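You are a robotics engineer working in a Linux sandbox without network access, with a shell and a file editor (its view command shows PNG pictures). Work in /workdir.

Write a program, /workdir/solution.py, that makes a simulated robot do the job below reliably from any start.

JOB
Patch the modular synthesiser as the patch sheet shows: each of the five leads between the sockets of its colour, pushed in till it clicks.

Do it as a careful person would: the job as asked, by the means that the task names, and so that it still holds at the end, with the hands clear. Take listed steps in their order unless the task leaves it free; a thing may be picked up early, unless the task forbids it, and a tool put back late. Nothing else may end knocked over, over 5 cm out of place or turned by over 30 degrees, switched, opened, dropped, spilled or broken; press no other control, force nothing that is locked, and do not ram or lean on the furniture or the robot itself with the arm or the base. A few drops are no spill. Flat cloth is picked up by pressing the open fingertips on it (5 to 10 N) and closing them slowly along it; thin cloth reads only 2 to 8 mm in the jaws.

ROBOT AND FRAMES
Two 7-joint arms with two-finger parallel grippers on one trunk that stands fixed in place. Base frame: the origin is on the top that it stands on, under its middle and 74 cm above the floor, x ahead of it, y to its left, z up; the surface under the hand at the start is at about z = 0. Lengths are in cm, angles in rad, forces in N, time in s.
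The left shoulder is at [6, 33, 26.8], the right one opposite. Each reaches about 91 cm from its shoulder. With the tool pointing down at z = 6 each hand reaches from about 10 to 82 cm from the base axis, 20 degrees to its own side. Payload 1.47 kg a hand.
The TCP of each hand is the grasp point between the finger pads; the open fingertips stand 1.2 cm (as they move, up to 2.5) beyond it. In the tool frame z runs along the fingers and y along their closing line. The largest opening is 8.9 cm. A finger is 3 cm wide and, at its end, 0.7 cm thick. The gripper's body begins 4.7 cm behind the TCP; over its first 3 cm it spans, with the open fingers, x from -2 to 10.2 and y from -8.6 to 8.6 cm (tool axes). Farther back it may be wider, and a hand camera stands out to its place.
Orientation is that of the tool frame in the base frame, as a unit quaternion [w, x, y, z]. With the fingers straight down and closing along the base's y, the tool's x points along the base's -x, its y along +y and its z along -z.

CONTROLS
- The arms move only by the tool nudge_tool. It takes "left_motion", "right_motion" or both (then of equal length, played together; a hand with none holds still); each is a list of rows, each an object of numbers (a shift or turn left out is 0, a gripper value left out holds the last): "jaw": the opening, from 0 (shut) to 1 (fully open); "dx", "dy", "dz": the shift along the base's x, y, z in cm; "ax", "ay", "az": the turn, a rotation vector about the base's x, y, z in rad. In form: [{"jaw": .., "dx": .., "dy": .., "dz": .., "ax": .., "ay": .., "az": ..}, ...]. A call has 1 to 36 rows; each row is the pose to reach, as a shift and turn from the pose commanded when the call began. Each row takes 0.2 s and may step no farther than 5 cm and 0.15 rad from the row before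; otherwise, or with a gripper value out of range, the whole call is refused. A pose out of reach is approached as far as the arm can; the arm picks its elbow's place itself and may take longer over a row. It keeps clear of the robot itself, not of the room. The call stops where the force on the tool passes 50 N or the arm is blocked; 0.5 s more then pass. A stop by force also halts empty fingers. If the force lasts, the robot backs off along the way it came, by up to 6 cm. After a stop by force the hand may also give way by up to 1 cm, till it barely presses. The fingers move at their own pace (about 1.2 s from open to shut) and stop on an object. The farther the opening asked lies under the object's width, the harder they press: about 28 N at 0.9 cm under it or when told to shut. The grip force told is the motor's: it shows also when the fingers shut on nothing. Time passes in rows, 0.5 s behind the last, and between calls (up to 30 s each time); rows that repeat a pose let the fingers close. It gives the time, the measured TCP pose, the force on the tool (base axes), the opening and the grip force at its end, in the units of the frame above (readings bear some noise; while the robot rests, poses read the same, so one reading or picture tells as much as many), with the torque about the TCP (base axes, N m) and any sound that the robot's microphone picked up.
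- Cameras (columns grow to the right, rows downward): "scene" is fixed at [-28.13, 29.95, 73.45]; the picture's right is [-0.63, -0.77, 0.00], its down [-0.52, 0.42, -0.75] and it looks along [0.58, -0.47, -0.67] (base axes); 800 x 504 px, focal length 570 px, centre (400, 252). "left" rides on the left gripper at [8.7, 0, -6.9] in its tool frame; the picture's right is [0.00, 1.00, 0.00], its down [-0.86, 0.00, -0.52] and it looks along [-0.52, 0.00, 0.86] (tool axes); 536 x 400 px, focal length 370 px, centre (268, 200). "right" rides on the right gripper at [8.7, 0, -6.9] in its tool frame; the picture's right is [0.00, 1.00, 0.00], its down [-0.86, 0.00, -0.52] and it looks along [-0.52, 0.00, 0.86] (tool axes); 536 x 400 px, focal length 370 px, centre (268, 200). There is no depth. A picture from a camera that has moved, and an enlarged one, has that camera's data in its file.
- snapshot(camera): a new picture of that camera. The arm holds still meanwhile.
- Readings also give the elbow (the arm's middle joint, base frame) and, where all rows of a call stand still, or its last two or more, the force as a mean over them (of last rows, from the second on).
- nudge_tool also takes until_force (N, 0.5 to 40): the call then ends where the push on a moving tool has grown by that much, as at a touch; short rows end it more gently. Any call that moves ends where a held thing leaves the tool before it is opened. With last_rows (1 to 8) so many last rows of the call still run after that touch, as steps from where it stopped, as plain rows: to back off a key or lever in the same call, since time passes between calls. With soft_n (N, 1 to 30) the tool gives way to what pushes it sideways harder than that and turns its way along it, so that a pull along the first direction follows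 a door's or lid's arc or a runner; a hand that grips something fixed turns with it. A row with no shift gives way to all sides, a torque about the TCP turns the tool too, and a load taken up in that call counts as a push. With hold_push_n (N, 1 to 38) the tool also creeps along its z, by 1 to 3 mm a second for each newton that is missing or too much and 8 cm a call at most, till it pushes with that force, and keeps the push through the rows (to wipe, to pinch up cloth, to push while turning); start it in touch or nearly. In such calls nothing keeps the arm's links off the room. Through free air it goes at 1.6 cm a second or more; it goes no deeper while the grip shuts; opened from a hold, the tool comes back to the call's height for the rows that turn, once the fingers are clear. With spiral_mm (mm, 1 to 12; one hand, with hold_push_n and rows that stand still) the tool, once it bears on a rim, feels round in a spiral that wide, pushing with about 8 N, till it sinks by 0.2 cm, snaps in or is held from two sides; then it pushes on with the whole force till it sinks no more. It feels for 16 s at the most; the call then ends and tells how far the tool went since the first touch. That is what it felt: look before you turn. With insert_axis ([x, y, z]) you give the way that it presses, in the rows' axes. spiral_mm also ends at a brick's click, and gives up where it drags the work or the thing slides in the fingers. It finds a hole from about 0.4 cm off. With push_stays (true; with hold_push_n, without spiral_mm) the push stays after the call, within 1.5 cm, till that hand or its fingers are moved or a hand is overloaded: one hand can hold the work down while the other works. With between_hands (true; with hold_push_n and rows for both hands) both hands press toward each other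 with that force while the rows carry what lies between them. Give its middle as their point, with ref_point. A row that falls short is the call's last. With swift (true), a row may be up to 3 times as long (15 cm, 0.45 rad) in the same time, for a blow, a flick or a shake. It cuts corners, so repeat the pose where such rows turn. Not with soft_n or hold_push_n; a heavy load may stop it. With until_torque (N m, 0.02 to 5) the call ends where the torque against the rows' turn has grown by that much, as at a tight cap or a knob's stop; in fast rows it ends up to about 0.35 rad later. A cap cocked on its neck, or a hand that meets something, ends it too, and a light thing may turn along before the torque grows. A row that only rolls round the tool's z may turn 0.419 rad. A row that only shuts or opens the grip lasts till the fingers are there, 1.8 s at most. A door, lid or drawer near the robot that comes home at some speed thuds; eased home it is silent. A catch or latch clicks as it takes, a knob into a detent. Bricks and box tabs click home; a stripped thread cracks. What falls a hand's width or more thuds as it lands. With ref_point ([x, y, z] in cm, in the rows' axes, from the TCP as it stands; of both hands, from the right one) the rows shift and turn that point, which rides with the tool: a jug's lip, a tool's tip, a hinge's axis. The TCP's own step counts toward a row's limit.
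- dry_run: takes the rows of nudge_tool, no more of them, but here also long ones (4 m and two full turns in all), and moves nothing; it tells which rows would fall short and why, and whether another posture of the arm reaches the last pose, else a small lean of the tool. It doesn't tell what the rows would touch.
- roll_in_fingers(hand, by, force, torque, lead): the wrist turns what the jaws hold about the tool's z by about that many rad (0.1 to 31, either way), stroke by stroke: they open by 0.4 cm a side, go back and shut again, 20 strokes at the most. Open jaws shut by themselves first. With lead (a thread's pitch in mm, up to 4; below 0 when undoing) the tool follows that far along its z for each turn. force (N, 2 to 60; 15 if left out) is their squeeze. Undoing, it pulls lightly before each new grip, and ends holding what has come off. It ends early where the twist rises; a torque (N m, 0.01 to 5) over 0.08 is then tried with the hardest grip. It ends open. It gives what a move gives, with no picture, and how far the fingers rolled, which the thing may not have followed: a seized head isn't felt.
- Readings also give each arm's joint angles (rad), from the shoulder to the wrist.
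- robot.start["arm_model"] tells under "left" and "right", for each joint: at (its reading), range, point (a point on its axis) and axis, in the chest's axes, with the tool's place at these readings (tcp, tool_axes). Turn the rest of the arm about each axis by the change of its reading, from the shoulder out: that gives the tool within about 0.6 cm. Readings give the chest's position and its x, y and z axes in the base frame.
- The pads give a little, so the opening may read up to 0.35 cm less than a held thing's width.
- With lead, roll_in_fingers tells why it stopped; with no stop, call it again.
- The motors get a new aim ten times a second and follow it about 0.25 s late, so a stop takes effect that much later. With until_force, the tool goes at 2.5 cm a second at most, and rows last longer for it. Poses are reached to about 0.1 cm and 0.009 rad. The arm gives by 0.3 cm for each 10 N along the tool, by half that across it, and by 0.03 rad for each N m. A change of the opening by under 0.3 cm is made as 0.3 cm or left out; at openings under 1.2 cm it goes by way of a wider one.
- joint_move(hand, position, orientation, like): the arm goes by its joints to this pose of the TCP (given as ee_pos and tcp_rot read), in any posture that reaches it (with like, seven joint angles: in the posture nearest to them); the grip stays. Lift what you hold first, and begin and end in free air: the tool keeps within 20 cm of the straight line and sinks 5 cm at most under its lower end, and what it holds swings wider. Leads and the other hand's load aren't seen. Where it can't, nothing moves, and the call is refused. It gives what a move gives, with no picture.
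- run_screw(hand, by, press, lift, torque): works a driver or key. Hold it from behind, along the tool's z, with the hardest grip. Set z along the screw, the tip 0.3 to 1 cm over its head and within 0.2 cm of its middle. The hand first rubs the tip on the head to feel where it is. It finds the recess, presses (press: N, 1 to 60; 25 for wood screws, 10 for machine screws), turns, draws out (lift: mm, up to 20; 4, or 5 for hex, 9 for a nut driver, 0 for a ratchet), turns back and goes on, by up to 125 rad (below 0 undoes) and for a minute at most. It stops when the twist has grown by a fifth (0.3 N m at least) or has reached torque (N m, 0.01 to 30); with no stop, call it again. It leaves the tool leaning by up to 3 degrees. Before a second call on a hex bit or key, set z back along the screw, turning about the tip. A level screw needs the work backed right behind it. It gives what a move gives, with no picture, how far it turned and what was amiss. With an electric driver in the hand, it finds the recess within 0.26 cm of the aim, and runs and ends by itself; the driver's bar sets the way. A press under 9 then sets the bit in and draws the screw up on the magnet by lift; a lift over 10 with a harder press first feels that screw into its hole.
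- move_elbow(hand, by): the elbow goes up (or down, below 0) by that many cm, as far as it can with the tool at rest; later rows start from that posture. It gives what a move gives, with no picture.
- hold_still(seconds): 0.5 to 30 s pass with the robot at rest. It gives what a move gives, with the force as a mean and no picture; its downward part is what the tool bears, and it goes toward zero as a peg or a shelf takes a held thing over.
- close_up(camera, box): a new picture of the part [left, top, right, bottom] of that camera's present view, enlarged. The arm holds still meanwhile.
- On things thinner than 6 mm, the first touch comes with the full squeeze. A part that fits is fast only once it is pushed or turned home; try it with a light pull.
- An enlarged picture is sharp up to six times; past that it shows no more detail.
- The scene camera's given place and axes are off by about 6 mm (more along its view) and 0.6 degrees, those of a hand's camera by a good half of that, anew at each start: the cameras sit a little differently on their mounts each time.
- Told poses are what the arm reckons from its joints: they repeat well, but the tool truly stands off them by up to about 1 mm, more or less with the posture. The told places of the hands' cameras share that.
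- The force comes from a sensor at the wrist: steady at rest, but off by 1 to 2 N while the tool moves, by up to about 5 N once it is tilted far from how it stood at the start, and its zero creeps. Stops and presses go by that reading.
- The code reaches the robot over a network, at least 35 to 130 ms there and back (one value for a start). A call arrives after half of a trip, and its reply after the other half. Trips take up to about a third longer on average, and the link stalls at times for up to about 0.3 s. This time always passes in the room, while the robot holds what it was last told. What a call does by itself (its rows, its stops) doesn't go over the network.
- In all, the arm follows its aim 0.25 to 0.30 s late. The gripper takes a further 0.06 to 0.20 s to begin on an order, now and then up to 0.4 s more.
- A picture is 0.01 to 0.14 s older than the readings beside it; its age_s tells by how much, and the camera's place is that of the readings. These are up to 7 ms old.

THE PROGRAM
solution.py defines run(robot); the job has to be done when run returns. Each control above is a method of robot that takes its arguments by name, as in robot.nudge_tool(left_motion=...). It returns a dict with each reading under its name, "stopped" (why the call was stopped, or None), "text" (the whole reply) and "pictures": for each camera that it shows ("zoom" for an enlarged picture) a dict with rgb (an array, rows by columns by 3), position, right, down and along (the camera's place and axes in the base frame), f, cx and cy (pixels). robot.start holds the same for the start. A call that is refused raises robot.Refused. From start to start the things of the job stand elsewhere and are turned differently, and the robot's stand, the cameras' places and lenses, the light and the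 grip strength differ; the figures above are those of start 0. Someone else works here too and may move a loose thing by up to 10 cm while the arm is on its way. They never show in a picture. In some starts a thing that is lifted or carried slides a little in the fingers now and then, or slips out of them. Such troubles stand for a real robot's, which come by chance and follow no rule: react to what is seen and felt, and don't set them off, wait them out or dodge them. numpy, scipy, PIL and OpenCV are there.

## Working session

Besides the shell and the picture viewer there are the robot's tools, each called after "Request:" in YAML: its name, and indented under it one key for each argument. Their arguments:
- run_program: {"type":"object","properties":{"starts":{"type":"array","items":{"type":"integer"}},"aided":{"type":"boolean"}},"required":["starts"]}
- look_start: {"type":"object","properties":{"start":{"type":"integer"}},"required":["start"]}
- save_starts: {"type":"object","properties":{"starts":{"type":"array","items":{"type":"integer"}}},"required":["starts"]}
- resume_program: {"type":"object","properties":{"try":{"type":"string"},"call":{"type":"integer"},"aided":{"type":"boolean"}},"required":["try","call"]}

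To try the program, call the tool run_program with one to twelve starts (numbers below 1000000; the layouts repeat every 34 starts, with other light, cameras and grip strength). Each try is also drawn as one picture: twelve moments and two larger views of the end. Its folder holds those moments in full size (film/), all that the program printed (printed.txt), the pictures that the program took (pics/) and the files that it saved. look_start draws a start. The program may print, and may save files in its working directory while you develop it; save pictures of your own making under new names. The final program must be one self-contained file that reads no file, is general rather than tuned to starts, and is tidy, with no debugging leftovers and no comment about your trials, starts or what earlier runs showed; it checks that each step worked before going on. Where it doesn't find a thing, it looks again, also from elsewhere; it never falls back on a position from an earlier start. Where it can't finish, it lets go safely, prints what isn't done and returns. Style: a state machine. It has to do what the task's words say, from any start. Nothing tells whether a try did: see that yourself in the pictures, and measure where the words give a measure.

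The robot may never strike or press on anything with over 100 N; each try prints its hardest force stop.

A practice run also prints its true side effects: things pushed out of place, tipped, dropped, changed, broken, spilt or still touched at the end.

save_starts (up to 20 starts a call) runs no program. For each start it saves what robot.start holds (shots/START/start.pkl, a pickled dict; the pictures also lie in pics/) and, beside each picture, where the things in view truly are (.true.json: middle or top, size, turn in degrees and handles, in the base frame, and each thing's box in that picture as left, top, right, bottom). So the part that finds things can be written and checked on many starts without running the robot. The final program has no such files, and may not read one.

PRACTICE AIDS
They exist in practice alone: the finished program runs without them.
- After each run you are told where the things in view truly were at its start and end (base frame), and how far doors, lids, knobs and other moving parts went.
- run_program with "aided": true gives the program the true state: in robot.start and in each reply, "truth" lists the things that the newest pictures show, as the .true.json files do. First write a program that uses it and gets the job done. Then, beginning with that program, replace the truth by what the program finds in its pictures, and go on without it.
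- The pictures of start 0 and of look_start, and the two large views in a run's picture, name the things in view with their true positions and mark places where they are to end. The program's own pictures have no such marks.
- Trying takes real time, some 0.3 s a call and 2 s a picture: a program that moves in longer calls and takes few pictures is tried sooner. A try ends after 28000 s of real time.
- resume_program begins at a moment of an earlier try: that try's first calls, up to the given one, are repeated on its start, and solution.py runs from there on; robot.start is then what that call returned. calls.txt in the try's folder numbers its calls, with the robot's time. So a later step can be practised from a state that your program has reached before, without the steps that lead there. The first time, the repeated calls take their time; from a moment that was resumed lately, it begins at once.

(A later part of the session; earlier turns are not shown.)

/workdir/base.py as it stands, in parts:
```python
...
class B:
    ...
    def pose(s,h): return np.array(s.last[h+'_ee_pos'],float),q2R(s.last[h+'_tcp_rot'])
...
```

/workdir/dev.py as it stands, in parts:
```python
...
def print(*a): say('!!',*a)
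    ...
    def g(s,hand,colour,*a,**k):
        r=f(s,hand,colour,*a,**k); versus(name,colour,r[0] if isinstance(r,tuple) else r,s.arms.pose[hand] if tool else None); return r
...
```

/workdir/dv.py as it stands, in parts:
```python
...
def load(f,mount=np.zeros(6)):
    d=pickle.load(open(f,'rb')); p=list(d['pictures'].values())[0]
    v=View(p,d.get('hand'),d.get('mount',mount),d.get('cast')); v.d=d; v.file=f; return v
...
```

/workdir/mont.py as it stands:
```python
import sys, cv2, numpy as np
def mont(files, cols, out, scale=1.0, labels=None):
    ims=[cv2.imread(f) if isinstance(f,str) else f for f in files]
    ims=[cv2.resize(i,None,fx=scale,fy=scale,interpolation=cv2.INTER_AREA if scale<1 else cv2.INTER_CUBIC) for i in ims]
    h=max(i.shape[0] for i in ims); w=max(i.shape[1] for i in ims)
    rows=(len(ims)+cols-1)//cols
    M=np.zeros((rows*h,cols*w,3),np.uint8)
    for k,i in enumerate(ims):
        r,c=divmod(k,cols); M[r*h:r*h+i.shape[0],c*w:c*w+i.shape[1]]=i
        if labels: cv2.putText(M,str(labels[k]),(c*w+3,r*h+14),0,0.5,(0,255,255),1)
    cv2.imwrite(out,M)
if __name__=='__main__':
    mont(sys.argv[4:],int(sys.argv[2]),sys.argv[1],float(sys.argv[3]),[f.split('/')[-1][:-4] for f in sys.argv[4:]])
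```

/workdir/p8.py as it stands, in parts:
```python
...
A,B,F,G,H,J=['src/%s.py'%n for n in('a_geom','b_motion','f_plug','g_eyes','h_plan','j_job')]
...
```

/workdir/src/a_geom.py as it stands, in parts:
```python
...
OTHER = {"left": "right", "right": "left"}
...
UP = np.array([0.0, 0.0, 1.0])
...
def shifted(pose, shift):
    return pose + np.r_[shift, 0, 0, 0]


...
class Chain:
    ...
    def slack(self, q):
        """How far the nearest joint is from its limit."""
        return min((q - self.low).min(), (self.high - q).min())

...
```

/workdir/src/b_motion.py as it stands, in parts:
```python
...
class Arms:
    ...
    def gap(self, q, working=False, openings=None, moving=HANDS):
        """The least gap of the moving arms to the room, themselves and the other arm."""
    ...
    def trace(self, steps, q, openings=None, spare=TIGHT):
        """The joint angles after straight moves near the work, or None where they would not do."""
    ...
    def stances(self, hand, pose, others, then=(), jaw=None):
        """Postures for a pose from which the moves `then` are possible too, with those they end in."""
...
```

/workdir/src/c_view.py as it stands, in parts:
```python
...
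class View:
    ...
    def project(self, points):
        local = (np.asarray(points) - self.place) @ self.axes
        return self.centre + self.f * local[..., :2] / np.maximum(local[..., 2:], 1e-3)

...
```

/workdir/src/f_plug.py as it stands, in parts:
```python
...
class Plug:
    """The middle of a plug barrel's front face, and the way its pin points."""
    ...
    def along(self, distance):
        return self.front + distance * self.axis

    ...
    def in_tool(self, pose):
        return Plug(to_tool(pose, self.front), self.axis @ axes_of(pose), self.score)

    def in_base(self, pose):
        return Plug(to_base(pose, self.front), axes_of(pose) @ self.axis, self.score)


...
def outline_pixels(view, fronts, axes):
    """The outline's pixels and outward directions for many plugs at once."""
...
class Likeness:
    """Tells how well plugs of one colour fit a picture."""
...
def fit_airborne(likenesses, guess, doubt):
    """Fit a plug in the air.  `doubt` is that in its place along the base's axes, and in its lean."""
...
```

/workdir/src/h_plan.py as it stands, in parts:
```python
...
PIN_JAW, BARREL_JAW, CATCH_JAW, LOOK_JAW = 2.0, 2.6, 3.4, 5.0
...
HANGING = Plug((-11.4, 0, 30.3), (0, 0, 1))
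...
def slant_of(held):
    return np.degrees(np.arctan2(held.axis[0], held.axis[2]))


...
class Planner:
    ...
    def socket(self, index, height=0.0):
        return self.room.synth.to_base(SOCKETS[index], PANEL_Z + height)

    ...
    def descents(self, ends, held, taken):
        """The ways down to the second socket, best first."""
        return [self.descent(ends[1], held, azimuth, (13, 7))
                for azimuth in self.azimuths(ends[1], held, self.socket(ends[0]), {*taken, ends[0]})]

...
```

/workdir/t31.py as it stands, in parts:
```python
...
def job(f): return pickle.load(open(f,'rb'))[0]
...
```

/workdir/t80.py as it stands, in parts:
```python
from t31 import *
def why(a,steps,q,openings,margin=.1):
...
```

```bash
cd /workdir && cat src/g_eyes.py | sed -n '/def lying_plugs/,$p'; sed -n '/^def fit_in_air/,/^def /p' src/f_plug.py; grep -n "^def \|^class " src/f_plug.py
```

```text
    def lying_plugs(self, view, colour):
        least = 0.8 if colour == "white" else 0.66
        return [plug for plug in search_lying(view, colour)
                if plug.score > least and not self.room.hides(view.place, plug.along(-BARREL_LENGTH / 2))]

    def refine_lying(self, hand, colour, plug):
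        """A closer fit of a lying plug (None if it is not there), and the picture."""
        for _ in range(2):
            like = Likeness(self.look(hand, plug.along(-0.3), 13), colour, plug.front)
            guess, plug = plug, lying_family(plug, 0.4).fit([like], 600, np.outer((0.5, 1.0, 1.5), (1, 0, 0, 0, 0)))
            if plug.score < 0.55:
                return None, like.view
            if np.linalg.norm(plug.front - guess.front) < 0.8:
                break
        return plug, like.view

    def plug_in_air(self, hand, colour, guess, poses, doubt, earlier=()):
        """Fit a plug to pictures from some poses.  Gives it (None if it is not seen) and their likenesses."""
        likenesses = list(earlier)
        for pose in poses:
            self.arms.move({hand: pose}, rest=1)
            view = self.look(hand, guess.along(-1.2), 11 + 1.5 * doubt[0] ** 2)
            likenesses.append(Likeness(view, colour, guess.front, 0.6 if colour == "white" else 1.0))
        plug = fit_airborne(likenesses, guess, doubt)
        return plug if plug.score > (0.45 if colour == "white" else 0.6) else None, likenesses

    def held_plug(self, hand, colour, held, tip_level):
        """Where a plug sits in the fingers, and the picture.

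        One camera tells its distance poorly; the height of its tip settles that.
        """
        pose = self.arms.pose[hand]
        view = self.look(hand, to_base(pose, held.along(-0.3)), 9.0)
        return fit_held(Likeness(view.in_tool(pose), colour, held.front), held, pose, tip_level), view

    def standing_plug(self, hand, colour, mouth):
        """The plug that stands in a socket, between a hand's open fingers."""
        view = self.look(hand, mouth + 1.2 * UP, 9.0)
        return fit_standing(Likeness(view, colour, mouth), mouth)

    def socket_place(self, view, index):
        """Where a socket is by a close picture, or else by the synthesiser's frame."""
        rings = spot_rings(view, self.room.synth, 0.6)
        if index in rings:
            return view.on_level(rings[index], PANEL_Z)
        return self.room.synth.to_base(SOCKETS[index], PANEL_Z)
10:class Plug:
33:def colour_cast(views):
40:def ink_of(view, colour, scale):
57:def outline():
84:def outline_pixels(view, fronts, axes):
105:class Likeness:
158:class Family:
221:def lying_family(guess, doubt):
227:def fit_airborne(likenesses, guess, doubt):
236:def fit_held(like, held, pose, tip_level):
257:def fit_standing(like, mouth):
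269:def fit_lying(like, guess):
275:def search_lying(view, colour, level=0.0):
299:def distinct(plugs, apart):
309:def facing(like, plug):
322:def tangles(view, plugs):
```

```bash
cd /workdir && python sc.py 038s134:v113 038s134:v115 038s134:v142 038s134:v144 038s134:v206 038s134:v208 038s107:v352 038s107:v354 038s107:v382 && sed -n 33,235p src/f_plug.py
```

```text
def colour_cast(views):
    """The gains of a camera's channels, from pictures of mostly grey things."""
    pixels = np.concatenate([v.rgb[::4, ::4].reshape(-1, 3) for v in views])
    pixels = pixels[pixels.min(1) > 40]
    return np.median(pixels / pixels.mean(1, keepdims=True), 0).astype(np.float32)


def ink_of(view, colour, scale):
    """How well each pixel matches a lead's colour, from 0 to 1."""
    logs = np.log(cv2.GaussianBlur(view.rgb / view.cast, (0, 0), max(0.5, 0.015 * scale)) + 12)
    a, b = np.moveaxis(logs @ CHROMA, -1, 0)
    strength = np.hypot(a, b)
    if colour == "white":
        light = logs.mean(-1)
        small = cv2.resize(light, None, fx=2.5 / scale, fy=2.5 / scale, interpolation=cv2.INTER_AREA)
        ground = cv2.resize(ndimage.median_filter(small, 13, mode="reflect"), light.shape[::-1])
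        ink = np.clip((light - ground) / 0.4, 0, 1) * np.clip((0.26 - strength) / 0.12, 0, 1)
    else:
        hue, full = TINTS[colour]
        off = np.abs(wrap(np.degrees(np.arctan2(b, a)) - hue))
        ink = np.minimum(strength / full, 1) * np.clip((30 - off) / 14, 0, 1)
    return ink.astype(np.float32)


def outline():
    """Points of a plug's outline: part, place along the axis, radius, angle round the axis, rounding."""
    rear, end = -BARREL_LENGTH, -BARREL_LENGTH - GUARD_LENGTH
    arc = np.radians([30, 43, 56, 68, 112, 124, 137, 150])
    parts = []
    for angle in (0.0, np.pi):
        parts.append([(-t, BARREL_RADIUS, angle, 0) for t in np.linspace(0.1, 1.95, 9)])
        parts.append([(rear - t, 0.385 - 0.14 * t, angle, 0) for t in (0.45, 0.6, 0.75, 0.9)])
        parts.append([(t, PIN_RADIUS, angle, 0) for t in (0.5, 0.65, 0.8, 0.95)])
    parts.append([(0, BARREL_RADIUS, a, 0) for a in arc])  # the far rim of the front face
    parts.append([(0, BARREL_RADIUS, -a, 0) for a in arc])  # its near rim
    parts.append([(rear + 0.15, BARREL_RADIUS - 0.15, -a, 0.15) for a in np.radians([15, 25, 35, 145, 155, 165])])
    parts.append([(PIN_LENGTH - 0.09, 0, a, 0.09) for a in np.radians([75, 90, 105])])
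    parts.append([(rear, 0.385, a, 0) for a in arc[1:-1]])  # the foot of the guard
    parts.append([(end, 0.245, a, 0) for a in arc[2:-2]])  # its end
    return np.array([(k, *point) for k, part in enumerate(parts) for point in part]).T


OUTLINE = outline()
PARTS = np.array([(OUTLINE[0] == k) / (OUTLINE[0] == k).sum() for k in range(12)]).T
SIDES, FAR_RIM, NEAR_RIM, GUARD_RIMS = [0, 3], 6, 7, [10, 11]
INK_WEIGHTS = np.array([1.0, 0.6, 0.0, 1.0, 0.6, 0.0, 1.2, 0.0, 0.8, 0.0, 0.0, 0.0]) / 5.2
EDGE_WEIGHTS = np.array([1.0, 0.5, 0.8, 1.0, 0.5, 0.8, 1.0, 0.0, 0.5, 0.6, 0.0, 0.0]) / 6.7
HELD_WEIGHTS = np.array([0.3, 0.3, 0.3, 0.3, 0.3, 0.3, 1.5, 0.0, 0.6, 1.0, 0.5, 0.7]) / 6.1
STANDING_WEIGHTS = np.array([0.3, 0.3, 0.0, 0.3, 0.3, 0.0, 1.0, 0.0, 1.0, 0.0, 0.7, 0.7]) / 4.6


def outline_pixels(view, fronts, axes):
    """The outline's pixels and outward directions for many plugs at once."""
    _, along, radius, angle, rounding = OUTLINE
    sight = fronts - BARREL_LENGTH / 2 * axes - view.place
    sight /= np.linalg.norm(sight, axis=1, keepdims=True)
    side = np.cross(axes, sight)
    side /= np.linalg.norm(side, axis=1, keepdims=True)
    ahead = np.cross(sight, side)
    bulge = np.cross(axes, side)
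    flat = (bulge * ahead).sum(1, keepdims=True)
    bulge *= np.sign(flat)
    cos, sin = np.cos(angle)[:, None], np.sin(angle)[:, None]
    normals = (np.abs(flat) + 1e-3)[:, None] * cos * side[:, None] + sin * ahead[:, None]
    normals /= np.linalg.norm(normals, axis=-1, keepdims=True)
    points = (fronts[:, None] + along[:, None] * axes[:, None] + rounding[:, None] * normals
              + radius[:, None] * (cos * side[:, None] + sin * bulge[:, None]))
    pixels = view.project(points)
    outward = view.project(points + 1e-3 * normals) - pixels
    return pixels, outward / np.linalg.norm(outward, axis=-1, keepdims=True)


class Likeness:
    """Tells how well plugs of one colour fit a picture."""

    BLURS = (0.16, 0.07, 0.03)

    def __init__(self, view, colour, near, ink=1.0):
        self.view, self.colour, self.ink = view, colour, ink
        self.scale = view.scale(near)
        layers = np.dstack([ink_of(view, colour, self.scale), np.log(view.rgb + 12)])
        self.sigmas = [max(0.5, blur * self.scale) for blur in self.BLURS]
        self.layers = [cv2.GaussianBlur(layers, (0, 0), s) for s in self.sigmas]

    def steps(self, fronts, axes, level):
        """The steps in ink and in brightness across each part of many plugs' outlines."""
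        pixels, outward = outline_pixels(self.view, fronts, axes)
        reach = outward * (self.sigmas[level] + 0.7)
        steps = sample(self.layers[level], pixels - reach) - sample(self.layers[level], pixels + reach)
        steps = np.moveaxis(steps, -1, 0) @ PARTS
        return steps[0], np.abs(steps[1:]).max(0)

    def __call__(self, fronts, axes, level):
        """The scores of many plugs, at one degree of blur."""
        inks, edges = self.steps(fronts, axes, level)
        if self.colour == "white":  # in the shade, a white face is as grey as the table
            face_shows = ((self.view.place - fronts) * axes).sum(1) > 0
            inks[:, FAR_RIM] = np.maximum(inks[:, FAR_RIM], -inks[:, NEAR_RIM] * face_shows)
            edges[:, FAR_RIM] = np.maximum(edges[:, FAR_RIM], edges[:, NEAR_RIM] * face_shows)
        ink = 0.7 * inks @ INK_WEIGHTS + 0.3 * inks[:, SIDES + [FAR_RIM]].min(1)
        return self.ink * ink + (1 - self.ink / 2) * (edges / (edges + 0.05 + 0.1 * self.ink)) @ EDGE_WEIGHTS

    def sharp_scores(self, fronts, axes, weights):
        """The scores of many plugs close by, mainly by the edges along chosen parts of their outlines."""
        inks, edges = self.steps(fronts, axes, 2)
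        return edges / (edges + 0.12) @ weights + (self.colour != "white") * 0.5 * inks @ INK_WEIGHTS

    def edges(self, plug, reach):
        """The picture's edges near a plug's outline: their pixels, directions and weights."""
        pixels, outward = (a[0] for a in outline_pixels(self.view, plug.front[None], plug.axis[None]))
        offsets = np.arange(-1.5 * reach * self.scale - 3, 1.5 * reach * self.scale + 3, 0.25)
        across = pixels[:, None] + offsets[:, None] * outward[:, None]
        along = 0.03 * self.scale * outward[:, None, ::-1] * (1, -1)
        colours = np.mean([sample(self.view.rgb, across + k * along) for k in (-1, 0, 1)], 0)
        slopes = np.linalg.norm(ndimage.gaussian_filter1d(colours, 3.5, 1, order=1), axis=-1)
        slopes *= 4 / (colours.mean((1, 2))[:, None] + 25)
        peaks = (slopes == ndimage.maximum_filter1d(slopes, 7, 1)) * np.minimum(slopes, 0.1 + 0.2 * slopes)
        best = (peaks * np.exp(-(offsets / (reach * self.scale)) ** 2))[:, 3:-3].argmax(1) + 3
        strength = slopes[np.arange(len(best)), best]
        facing = unit(self.view.place - plug.front) @ plug.axis
        shows = np.select([OUTLINE[0] == NEAR_RIM, np.isin(OUTLINE[0], GUARD_RIMS)],
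                          [facing > 0.1, facing < -0.15], True) & self.view.covers(pixels, 4)
        return pixels + offsets[best, None] * outward, outward, shows * strength / (strength + 0.03)


class Family:
    """The plugs near a guess.  `spread` holds the doubt in its place as three vectors, `leans` that in its axis as two."""

    def __init__(self, guess, spread, leans):
        self.guess, self.spread, self.leans = guess, np.asarray(spread), np.asarray(leans)

    def plugs(self, values):
        axes = self.guess.axis + values[:, 3:] @ self.leans
        axes /= np.linalg.norm(axes, axis=1, keepdims=True)
        return self.guess.along(-BARREL_LENGTH / 2) + values[:, :3] @ self.spread + BARREL_LENGTH / 2 * axes, axes

    def plug(self, values, score=0.0):
        return Plug(*(a[0] for a in self.plugs(values[None])), score)

    def scores(self, likenesses, values, level):
        fronts, axes = self.plugs(values)
        return np.mean([like(fronts, axes, level) for like in likenesses], 0) - 0.004 * (values ** 2).sum(1)

    def search(self, likenesses, draws):
        """The member that fits the pictures best, roughly."""
        random = np.random.default_rng(0)
        values = random.normal(size=(draws, 5))
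        middles = self.guess.along(-BARREL_LENGTH / 2) + values[:, :3] @ self.spread
        inks = np.min([like.view.sample(middles, like.layers[0][..., 0]) for like in likenesses], 0)
        values = values[np.argsort(-inks)[:7000]]
        best = values[self.scores(likenesses, values, 0).argmax()]
        size = np.r_[np.minimum(1, 0.3 / np.linalg.norm(self.spread, axis=1)),
                     np.minimum(1, 0.15 / np.linalg.norm(self.leans, axis=1))]
        shape = np.diag(size)
        for level in (0, 0, 0, 1, 1, 1, 1, 2, 2, 2, 2):
            values = best + random.normal(size=(200, 5)) @ shape
            top = values[np.argsort(-self.scores(likenesses, values, level))[:25]]
            shape = np.linalg.cholesky((top - best).T @ (top - best) / 25 + np.diag(0.04 * size) ** 2).T
            best = top.mean(0)
        return best

    def polish(self, likenesses, values):
        """Draw a member onto the pictures' edges.  Gives it, and how much of its outline lies on them."""
        def misses(values):
            fronts, axes = self.plugs(values[None])
            return np.concatenate([((outline_pixels(like.view, fronts, axes)[0][0] - pixels) * outward).sum(1) / like.scale
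                                   for like, (pixels, outward, _) in zip(likenesses, edges)])

        for reach in (0.1, 0.07, 0.05, 0.04, 0.04):
            edges = [like.edges(self.plug(values), reach) for like in likenesses]
            strengths = np.concatenate([weights for _, _, weights in edges])
            slopes = np.array([misses(values + 0.01 * step) - misses(values) for step in np.eye(5)]).T / 0.01
            miss, change = misses(values), np.zeros(5)
            for _ in range(5):
                weights = strengths / (1 + ((miss + slopes @ change) / (0.35 * reach)) ** 2) ** 2 / 0.03 ** 2
                change = -np.linalg.solve(slopes.T * weights @ slopes + np.eye(5), slopes.T * weights @ miss + values)
            values = values + change
        support = (strengths / (1 + (misses(values) / 0.015) ** 2)).sum() - 0.15 * values @ values
        return values, support / len(strengths)

    def fit(self, likenesses, draws, starts=()):
        """The member that fits the pictures best.  The polishing also sets out from the guess and from `starts`."""
        rough = self.search(likenesses, draws)
        values, support = max((self.polish(likenesses, rough + change) for change in (0, -rough, *starts)),
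                              key=lambda fit: fit[1])
        return self.plug(values, self.scores(likenesses, values[None], 2)[0] / 2 + support)


def lying_family(guess, doubt):
    """The plugs that lie about level near a guess."""
    across = np.cross(UP, guess.axis)
    return Family(guess, [doubt * guess.axis, doubt * across, 0.07 * UP], [0.25 * across, 0.04 * UP])


def fit_airborne(likenesses, guess, doubt):
    """Fit a plug in the air.  `doubt` is that in its place along the base's axes, and in its lean."""
    across = unit(np.cross(guess.axis, (1, 0, 0)))
    *spread, lean = doubt
    family = Family(guess, np.diag(spread), np.radians(lean) * np.array([across, np.cross(guess.axis, across)]))
    draws = int(400 + 40 * np.prod(spread) * lean ** 2)
    return family.fit(likenesses, draws, 6 / lean * np.r_[np.eye(5)[3:], -np.eye(5)[3:]])
```

View /workdir/tmp/a.png

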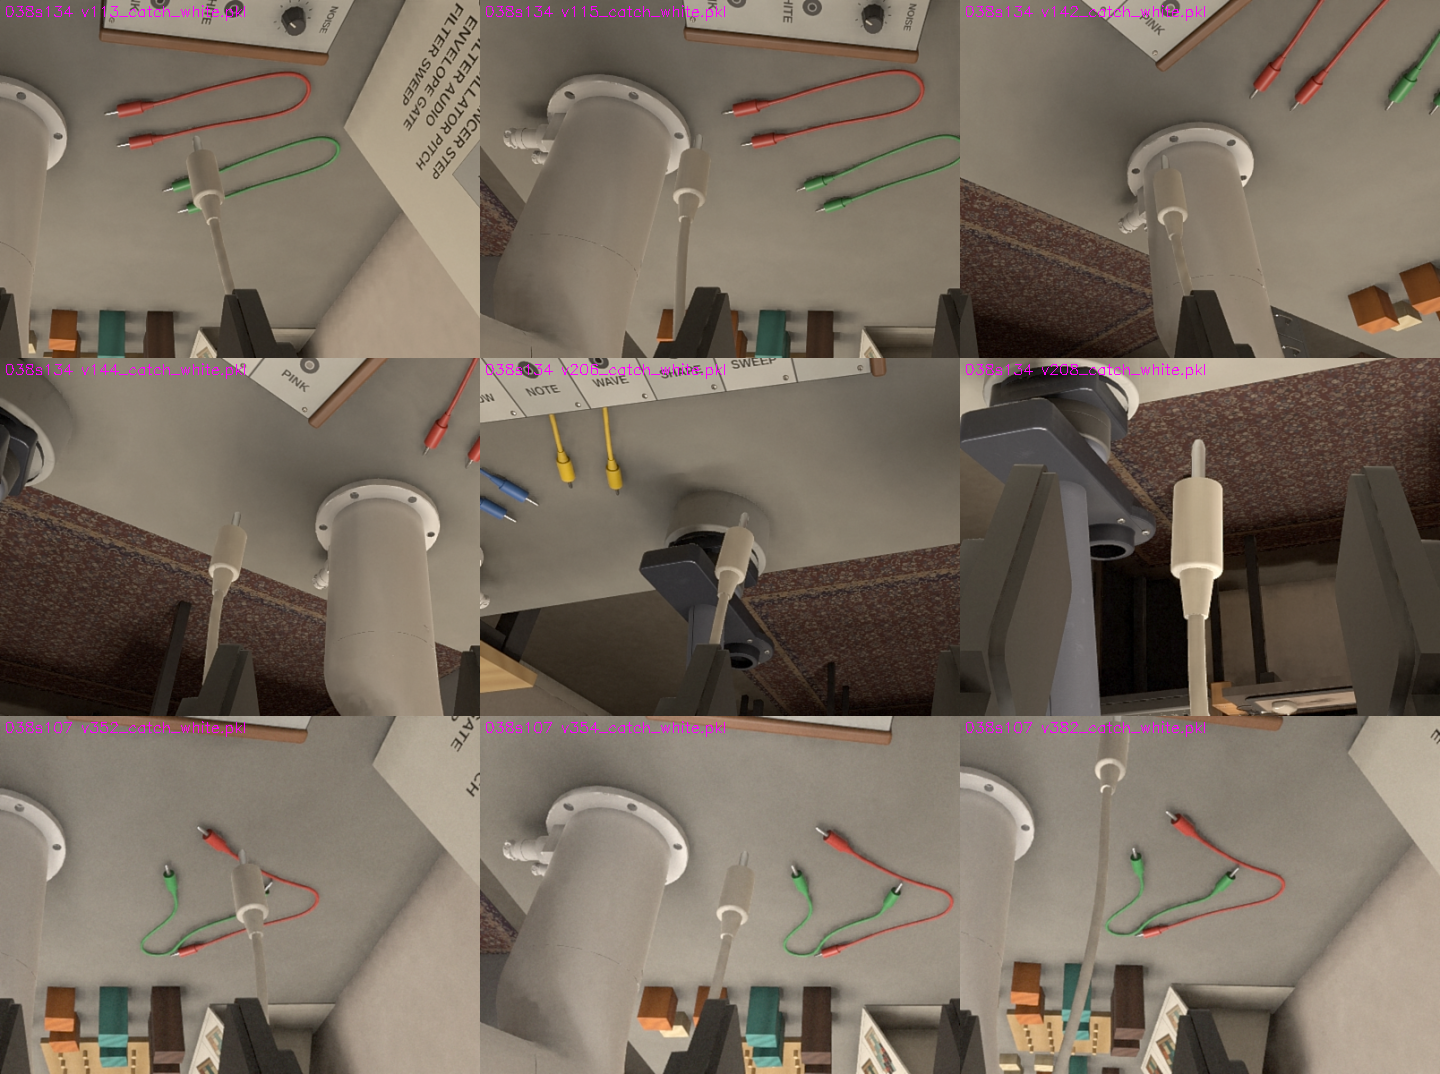

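```bash
cd /workdir && sed -n '207,213p' runs/038_start134/calls.txt | cut -c1-330; python - <<'EOF'
from dv import *
v=load('runs/038_start134/v113_catch_white.pkl'); print({k:(type(x).__name__) for k,x in v.d.items()}); 
EOF
sed -n 31,66p dev.py | cut -c1-240; sed -n '/    def look(self/,/^$/p' src/g_eyes.py; cat t31.py | head -20; ls runs/*/v*_catch_white.pkl | cut -d/ -f2 | uniq -c | tr '\n' ' '
```

```text
207 362.9 s nudge_tool
208 363.0 s close_up
209 365.0 s nudge_tool
210 367.1 s nudge_tool
211 369.0 s nudge_tool
212 369.0 s snapshot
213 370.6 s hold_still
{'pictures': 'dict', 'hand': 'str', 'pose': 'dict', 'width': 'dict', 'mount': 'ndarray', 'cast': 'ndarray', 'truth': 'NoneType', 'colour': 'str', 'state': 'str', 'synth': 'tuple'}
        say('   #%d'%_D['n'],(r.get('stopped') or '')[:75],heard,[(x,s.pose[x][:3].round(2).tolist(),s.force[x].tolist(),s.width[x]) for x in h],'d%.2f'%_D['job'].depth() if _D['job'].held and _D['job'].state.name[0]=='I' else '')
    if _D.get('trace') and control=='nudge_tool': _D['trace'](r,k)
    _D['last']=r
    return r
Arms.call=call
_look=Eyes.look
def look(s,hand,*a,**k):
    v=_look(s,hand,*a,**k); j=_D['job']; r=_D['last']
    pickle.dump(dict(pictures=r['pictures'],hand=hand,pose=dict(s.arms.pose),width=dict(s.arms.width),mount=s.mounts[hand],cast=s.casts[hand],truth=r.get('truth'),colour=j.colour,state=j.state.name,synth=s.room.synth and (*s.room.synth.orig
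    return v
Eyes.look=look
def versus(what,colour,p,pose=None):
    if p is None: return say('  ',what,'none')
    T=[t for t in _D['truth'] if t['name']==colour+' mini plug']; q=p if pose is None else p.in_base(pose); txt=''
    if T:
        t=min(T,key=lambda t:np.linalg.norm(t['centre']-q.along(-.9))); e=q.along(-.9)-t['centre']
        txt='err %s tilt %.0f/%d'%(e if pose is None else e@axes_of(pose),np.degrees(np.arccos(-q.axis[2])),t['tilt'])
    say('   #%d %s %.2f'%(_D['n'],what,p.score),p.front,p.axis,txt)
def spy(name,tool=False):
    f=getattr(Eyes,name)
    def g(s,hand,colour,*a,**k):
        r=f(s,hand,colour,*a,**k); versus(name,colour,r[0] if isinstance(r,tuple) else r,s.arms.pose[hand] if tool else None); return r
    setattr(Eyes,name,g)
spy('refine_lying'); _sp=Eyes.standing_plug
def sp(s,hand,colour,mouth):
    r=_sp(s,hand,colour,mouth); versus('standing',colour,r); return r
Eyes.standing_plug=sp
spy('plug_in_air'); spy('held_plug',True)
_press=Arms.press; _carry=Arms.carry
def press(s,hand,zero,force,travel):
    j=_D['job']; out=[]; m0=np.array(_D['last'][hand+'_moment'])
    def tr(r,k):
        F=s.force[hand]-zero; mouth=j.held.in_base(s.pose[hand]).front; mouth[2]=PANEL_Z-.4
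        M=np.array(r[hand+'_moment'])-m0+np.cross(s.pose[hand][:3]-mouth,F)/100
        out.append('%.2f[%.0f %.0f %.0f|%.0f %.0f]%s'%(j.depth(),*F,*(100*M[:2]),'!' if 'snap' in r['text'] else ''))
    _D['trace']=tr
    def look(self, hand, at=None, width=None):
        """A picture from a hand; with `at`, enlarged to that width round that point."""
        if at is None:
            picture = self.arms.call("snapshot", camera=hand)["pictures"][hand]
        else:
            lens, point = self.lenses[hand], to_tool(self.arms.pose[hand], at)
            size = np.array(lens.rgb.shape[1::-1])
            half = size / 2 * min(1, width * lens.scale(point) / size[0])
            middle = np.clip(lens.project(point), half, size - half)
            box = np.r_[middle - half, middle + half].round().astype(int).tolist()
            picture = self.arms.call("close_up", camera=hand, box=box)["pictures"]["zoom"]
        return View(picture, hand, self.mounts[hand], self.casts[hand])

from dv import *
import types
m=sys.modules['solmod']=types.ModuleType('solmod')
for k,v in list(globals().items()):
    if isinstance(v,type): setattr(m,k,v)
def job(f): return pickle.load(open(f,'rb'))[0]
def cases(pattern):
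    for D in sorted(glob.glob(pattern)):
        L=open(D+'/log.txt').read().split('\n')
        for i,l in enumerate(L):
            if l.startswith('INSERT'):
                n=int(l.split()[1][1:]); seg=[]
                for x in L[i+1:]:
                    if not x.startswith('  '): break
                    seg.append(x)
                k=[i for i,x in enumerate(seg) if 'held_plug' in x]
                if not k: continue
                k=k[0]; j=job(D+'/job%03d.pk'%n); v=load(glob.glob(D+'/v%03d_*'%int(seg[k].split()[0][1:]))[0])
                z=float(re.search(r"\[\('\w+', \[\S+ \S+ (\S+)\]",seg[k-1]).group(1)); pose=v.d['pose'][v.d['hand']]
                yield D[5:8]+'s'+D.split('start')[1]+'#%d'%n,j,v,pose,PANEL_Z+pose[2]-z
      3 018_start1       4 018_start19       6 019_start19       8 022_start10       5 025_start1       3 025_start10       3 025_start16       3 025_start19       3 025_start21       3 025_start22       3 025_start6       3 025_start9       3 026_start1       6 026_start10       3 026_start14       3 026_start19       3 026_start21       3 026_start25       3 026_start4       3 026_start8       3 027_start36       3 027_start37       3 027_start38       3 027_start42       5 027_start44       3 027_start45       3 027_start50       3 027_start53       3 027_start58       5 027_start59       3 027_start61       3 027_start65       7 028_start42       3 028_start46      17 028_start50       3 028_start53       3 028_start61       3 028_start65       3 035_start100       3 035_start70       3 035_start72      16 035_start76       3 035_start79       3 035_start80       3 035_start84       3 035_start87       3 035_start92       3 035_start93       3 035_start95       9 035_start99       7 038_start102       3 038_start103       3 038_start104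      44 038_start107       3 038_start112       3 038_start114       3 038_start115       3 038_start119       3 038_start127      39 038_start134 
```

```bash
cd /workdir && cat > t90.py <<'EOF'
from dv import *
def pairs(pat):
    for D in sorted(glob.glob('runs/'+pat)):
        F=sorted(glob.glob(D+'/v*_catch_white.pkl')); i=0
        while i+1<len(F):
            a,b=load(F[i]),load(F[i+1]); h=a.d['hand']
            if 8.5<np.linalg.norm(a.d['pose'][h][:3]-b.d['pose'][h][:3])<9.5 and np.linalg.norm(a.d['pose'][OTHER[h]][:3]-b.d['pose'][OTHER[h]][:3])<.1:
                yield D[5:8]+'s'+D.split('start')[1]+':'+F[i].split('/')[-1][:4],a,b,a.d['pose'][OTHER[h]]; i+=2
            else: i+=1
def truth(v,p):
    T=[t for t in v.d['truth'] or [] if t['name']=='white mini plug']
    return min([np.linalg.norm(t['centre']-p.along(-.9)) for t in T],default=np.nan)
if __name__=='__main__':
  for name,a,b,hp in pairs(sys.argv[1]):
    t=time.time(); g=HANGING.in_base(hp); L=[Likeness(v,'white',g.front,.6) for v in(a,b)]
    p=fit_airborne(L,g,(2.2,2.2,.8,6)); q=p.in_tool(hp)
    print(name,'%.2f'%p.score,q.front,q.axis,'err %.2f'%truth(b,p),['%.2f'%l(p.front[None],p.axis[None],2)[0] for l in L],'%.1fs'%(time.time()-t),flush=True)
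EOF
python t90.py '038_start1[03][47]' 2>&1 | head -50
```

```text
038s104:v488 0.66 [-10.8    0.56  29.54] [0.07 0.04 1.  ] err nan ['0.66', '0.37'] 0.4s
038s107:v352 0.31 [-13.3    1.69  29.68] [-0.05 -0.15  0.99] err nan ['0.29', '0.33'] 0.4s
038s107:v357 0.21 [-11.22  -0.01  30.37] [ 0.03 -0.01  1.  ] err nan ['0.24', '0.11'] 0.4s
038s107:v362 0.29 [-10.88   2.89  31.41] [0.08 0.17 0.98] err nan ['0.17', '0.51'] 0.4s
038s107:v382 0.12 [-8.46 -1.67 30.19] [0.01 0.01 1.  ] err nan ['0.24', '0.05'] 0.4s
038s107:v387 0.06 [-11.4  -0.   30.3] [ 0. -0.  1.] err nan ['0.06', '0.19'] 0.4s
038s107:v392 0.05 [-11.4  -0.   30.3] [-0.  0.  1.] err nan ['0.15', '0.07'] 0.4s
038s107:v413 0.05 [-11.4  -0.   30.3] [ 0. -0.  1.] err nan ['0.05', '0.14'] 0.4s
038s107:v418 0.06 [-11.4  -0.   30.3] [ 0. -0.  1.] err nan ['0.05', '0.20'] 0.4s
038s107:v423 0.05 [-11.4  -0.   30.3] [ 0. -0.  1.] err nan ['0.07', '0.11'] 0.4s
038s107:v442 0.04 [-11.4  -0.   30.3] [ 0. -0.  1.] err nan ['0.06', '0.08'] 0.4s
038s107:v447 0.08 [-11.4  -0.   30.3] [ 0. -0.  1.] err nan ['0.06', '0.26'] 0.4s
038s107:v471 0.03 [-11.4  -0.   30.3] [ 0. -0.  1.] err nan ['0.04', '0.07'] 0.4s
038s107:v476 0.04 [-11.4  -0.   30.3] [ 0. -0.  1.] err nan ['0.07', '0.11'] 0.4s
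038s107:v481 0.10 [-11.4  -0.   30.3] [ 0. -0.  1.] err nan ['0.14', '0.27'] 0.4s
038s107:v500 0.03 [-11.4  -0.   30.3] [ 0. -0.  1.] err nan ['0.08', '0.04'] 0.4s
038s107:v505 0.04 [-11.4  -0.   30.3] [ 0. -0.  1.] err nan ['0.05', '0.10'] 0.4s
038s107:v510 0.04 [-11.4   0.   30.3] [-0. -0.  1.] err nan ['0.09', '0.05'] 0.4s
038s107:v530 0.03 [-11.4   0.   30.3] [-0. -0.  1.] err nan ['0.05', '0.08'] 0.4s
038s107:v535 0.04 [-11.4   0.   30.3] [-0. -0.  1.] err nan ['0.05', '0.11'] 0.4s
038s107:v540 0.07 [-11.4   0.   30.3] [-0. -0.  1.] err nan ['0.07', '0.20'] 0.4s
038s134:v113 0.26 [-12.72   7.03  30.56] [0.   0.02 1.  ] err nan ['0.23', '0.27'] 0.4s
038s134:v118 0.33 [-11.6    2.49  31.07] [0.15 0.07 0.99] err nan ['0.27', '0.47'] 0.4s
038s134:v123 0.29 [-11.64   2.87  31.19] [0.04 0.25 0.97] err nan ['0.27', '0.38'] 0.4s
038s134:v142 0.42 [-10.38   4.74  31.05] [-0.    0.01  1.  ] err nan ['0.37', '0.44'] 0.4s
038s134:v147 0.40 [-9.78  5.22 30.81] [0.14 0.02 0.99] err nan ['0.38', '0.50'] 0.4s
038s134:v152 0.36 [-7.06  0.41 32.16] [0.22 0.09 0.97] err nan ['0.51', '0.47'] 0.4s
038s134:v173 0.34 [-11.35   1.31  30.88] [-0.01  0.08  1.  ] err nan ['0.26', '0.39'] 0.4s
038s134:v178 0.45 [-10.86   0.91  31.04] [0.01 0.08 1.  ] err nan ['0.30', '0.52'] 0.4s
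038s134:v183 0.24 [-11.45   0.08  30.19] [0.01 0.01 1.  ] err nan ['0.26', '0.17'] 0.4s
038s134:v204 0.79 [-11.38   1.18  30.3 ] [0.05 0.06 1.  ] err nan ['0.62', '0.86'] 0.4s
038s134:v230 0.34 [-16.03  -4.18  28.3 ] [-0.03  0.04  1.  ] err nan ['0.41', '0.35'] 0.4s
038s134:v235 0.35 [-11.33   0.11  30.17] [-0. -0.  1.] err nan ['0.31', '0.31'] 0.4s
038s134:v240 0.29 [-11.44  -0.03  30.32] [-0.01  0.01  1.  ] err nan ['0.17', '0.27'] 0.4s
038s134:v260 0.24 [-11.74   3.09  31.31] [-0.08 -0.03  1.  ] err nan ['0.20', '0.25'] 0.4s
038s134:v265 0.31 [-10.92   3.66  31.67] [ 0.15 -0.03  0.99] err nan ['0.29', '0.45'] 0.4s
038s134:v270 0.29 [-10.6    3.67  30.88] [ 0.12 -0.08  0.99] err nan ['0.28', '0.43'] 0.4s
038s134:v289 0.42 [-10.59   5.19  30.34] [-0.12 -0.02  0.99] err nan ['0.33', '0.48'] 0.4s
038s134:v294 0.40 [-10.77   5.48  30.29] [-0.2   0.07  0.98] err nan ['0.32', '0.57'] 0.4s
038s134:v299 0.35 [-7.12  1.66 32.91] [0.22 0.05 0.97] err nan ['0.52', '0.40'] 0.4s
```

```bash
cd /workdir && cat > t91.py <<'EOF'
from t31 import *
exec(open('t80.py').read().split("if __name__")[0].replace('from t31 import *','').replace('from dv import *','')) if False else None
j=job('runs/038_start109/job454.pk'); a=j.arms; h=j.inserter
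print(j.ends,j.seated,j.held.front,j.held.axis,slant_of(j.held),a.pose[h],a.q[h],a.chain[h].slack(a.q[h]),j.room.synth.origin,j.room.sheet.origin)
print(a.chain[h].low,a.chain[h].high); print(a.gap(a.q,True),a.gap(a.q,False,moving=[h]))
anchor=j.plan.socket(j.ends[0],3)
for poses in j.plan.descents(j.ends,j.held,j.seated):
    n=[bool(a.trace([{h:p} for p in poses[:k]],a.q,{h:BARREL_JAW})) for k in range(1,len(poses)+1)]
    st=list(a.stances(h,shifted(poses[0],3*UP),a.q,poses,BARREL_JAW))
    print(poses[0],n,len(st),[(s[0].round(1)) for s in st[:1]],np.linalg.norm(poses[0][:3]+3*UP-anchor))
print(np.linalg.norm(a.pose[h][:3]-anchor))
EOF
python t91.py; cat t80.py | head -30
```

```text
[6, 3] {4: 'green', 8: 'green', 7: 'yellow', 2: 'yellow', 0: 'red', 1: 'red', 6: 'blue'} [ 0.12 -0.    3.05] [ 0.26 -0.    0.97] 14.79436498564152 [ 29.31 -16.96  25.75 -70.06 -46.32   0.03] [ 1.28 -0.09 -0.07  2.42  0.63  0.   -0.64] 0.673 [ 25.35 -22.15   0.  ] [ 37.65 -21.1    0.  ]
[-3.05 -2.02 -3.05  0.55 -3.05 -1.66 -3.05] [3.05 2.06 3.05 3.09 3.05 3.11 3.05]
5.407450517528874 3.3882908817075688
[ 26.09 -25.27  20.78 -70.94  14.79   0.  ] [False, False, False, False, False, False] 0 [] 22.924758911240772
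[  25.64  -25.26   20.78 -110.94   14.79    0.  ] [False, False, False, False, False, False] 0 [] 22.818078142271595
[ 25.86 -25.3   20.78 -90.94  14.79   0.  ] [False, False, False, False, False, False] 0 [] 22.897307058610007
[ 26.29 -25.16  20.78 -50.94  14.79   0.  ] [False, False, False, False, False, False] 0 [] 22.89730705861001
[ 26.44 -24.98  20.78 -30.94  14.79   0.  ] [True, True, True, True, True, False] 0 [] 22.8180781422716
[  25.49  -25.18   20.78 -125.94   14.79    0.  ] [False, False, False, False, False, False] 0 [] 22.729939788392386
[ 26.51 -24.83  20.78 -15.94  14.79   0.  ] [False, False, False, False, False, False] 3 [array([1.2, 0.7, 0. , 1. , 0.2, 1.6, 0.9])] 22.729939788392386
[  25.36  -25.06   20.78 -140.94   14.79    0.  ] [False, False, False, False, False, False] 0 [] 22.623446376871957
[ 26.54 -24.65  20.78  -0.94  14.79   0.  ] [False, False, False, False, False, False] 0 [] 22.623446376871954
21.172091276675037
from t31 import *
def why(a,steps,q,openings,margin=.1):
    q=dict(q)
    for k,goals in enumerate(steps):
        starts={h:a.pose_of(h,q[h],goals[h][3]) for h in goals}; least=min(margin,a.gap(q,True,openings,goals)-.1)
        count=max(row_count(starts[h],goals[h],4.,10.) for h in goals)
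        for i in range(1,count+1):
            for h in goals:
                q[h]=a.chain[h].solve(starts[h]+(goals[h]-starts[h])*i/count,q[h])
                if q[h] is None: return 'step %d no IK'%k
                c=a.chain[h]; s=np.minimum(q[h]-c.low,c.high-q[h])
                if s.min()<.03: return 'step %d J%d %.2f'%(k,s.argmin()+1,q[h][s.argmin()])
            g=a.gap(q,True,openings,goals)
            if g<least:
                b=c.balls(q[h],openings[h]); 
                return 'step %d gap %.2f room %.2f mast %.2f self %.2f'%(k,g,a.room.clearance(b,True),ball_distance(b[MOVING],RADII[MOVING],MAST[:,:3],MAST[:,3]),ball_distance(b[FOREHAND],RADII[FOREHAND],b[TRUNK],RADII[TRUNK])-1.2)
    return 'ok'
if __name__=='__main__':
  for D in sorted(glob.glob('runs/035*')):
    L=open(D+'/log.txt').read().split('\n'); S=[(i,l.split()[0],int(l.split()[1][1:])) for i,l in enumerate(L) if l[:1].isupper() and l.split()[1][0]=='#']
    for (i,st,n),(i2,st2,n2) in zip(S,S[1:]):
        if st in('PICK','CLEAR') and st2=='CHOOSE' and (st=='PICK' or n2-n<9):
            r=[l for l in L[i+1:i2] if 'refine' in l]
            if not r or 'none' in r[0]: print(D[5:],n,st,'not seen'); continue
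            m=int(r[0].split()[0][1:]); j=job(D+'/job%03d.pk'%n); j2=job(D+'/job%03d.pk'%n2)
            if j.state.name=='CHOOSE': continue
            plug=logline(D,m,'refine_lying'); h=j.holder; exp,part,ang,_=j.target; a=j2.arms
            oth=[o for o in j2.others() if np.linalg.norm(o.front-plug.front)>.3]; pl=[o for o in j2.others() if np.linalg.norm(o.front-plug.front)<=.3]
            fs=table_grip(exp,part,ang,[o for o in j.others() if o is not exp])[1]; grip,ov=table_grip(plug,part,ang,oth)
            print(D[5:],n,st,j.colour,h,part,ang,'moved %.1f %.0f'%(np.linalg.norm(exp.front-plug.front),wrap(azimuth_of(exp.axis)-azimuth_of(plug.axis))),'ov %.1f/%.1f'%(ov,fs),pl and pl[0].neighbours,why(a,[{h:p} for p in table_approach(grip,0)[1:]],a.q,{h:PARTS_TO_TAKE[part][2]}))
```

```bash
cd /workdir && cat > t92.py <<'EOF'
from t90 import *
P=list(pairs('038_start134')); H=Plug((-11.38,1.18,30.3),(.05,.06,1)); ims=[]
for name,a,b,hp in [P[i] for i in (0,1,3,6,10,13)]:
    g=H.in_base(hp); L=[Likeness(v,'white',g.front,.6) for v in(a,b)]
    p=fit_airborne(L,g,(.3,.3,.2,4)); q=p.in_tool(hp)
    print(name,'%.2f'%p.score,q.front,q.axis,['%.2f'%l(p.front[None],p.axis[None],k)[0] for l in L for k in (0,2)],a.rgb.shape,L[0].scale)
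    for l in L:
        c=l.view.project(p.along(-1.5)); s=l.scale; M=np.array([[40/s,0,110-c[0]*40/s],[0,40/s,150-c[1]*40/s]])
        im=cv2.warpAffine(bgr(l.view),M,(220,300)); ink=cv2.warpAffine((l.layers[2][...,0]*255).astype(np.uint8),M,(220,300))
        ink=np.dstack([ink]*3).copy()
        for u in outline_pixels(l.view,p.front[None],p.axis[None])[0][0]: cv2.circle(ink,tuple((M@np.r_[u,1]).round().astype(int)),1,(0,0,255),-1)
        ims.append(np.vstack([im,ink]))
cv2.imwrite('tmp/a.png',np.vstack([np.hstack(ims[:6]),np.hstack(ims[6:])]))
EOF
python t92.py
```

```text
038s134:v113 0.53 [-11.34   1.22  30.36] [0.05 0.06 1.  ] ['0.39', '0.44', '0.30', '0.32'] (400, 536, 3) 27.406489963752716
038s134:v118 0.49 [-11.58   1.31  30.22] [0.04 0.07 1.  ] ['0.37', '0.49', '0.24', '0.33'] (400, 536, 3) 18.462254876142556
038s134:v142 0.59 [-11.41   1.28  30.31] [0.04 0.08 1.  ] ['0.32', '0.42', '0.46', '0.55'] (400, 536, 3) 26.388499197430693
038s134:v173 0.62 [-11.41   1.28  30.29] [0.06 0.06 1.  ] ['0.30', '0.36', '0.37', '0.51'] (400, 536, 3) 28.503447717327717
038s134:v230 0.60 [-11.17   0.99  30.4 ] [0.06 0.06 1.  ] ['0.27', '0.30', '0.35', '0.49'] (400, 536, 3) 27.550551889417008
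038s134:v260 0.55 [-11.84   0.97  30.3 ] [0.01 0.07 1.  ] ['0.32', '0.45', '0.27', '0.38'] (400, 536, 3) 27.42973511991915
```

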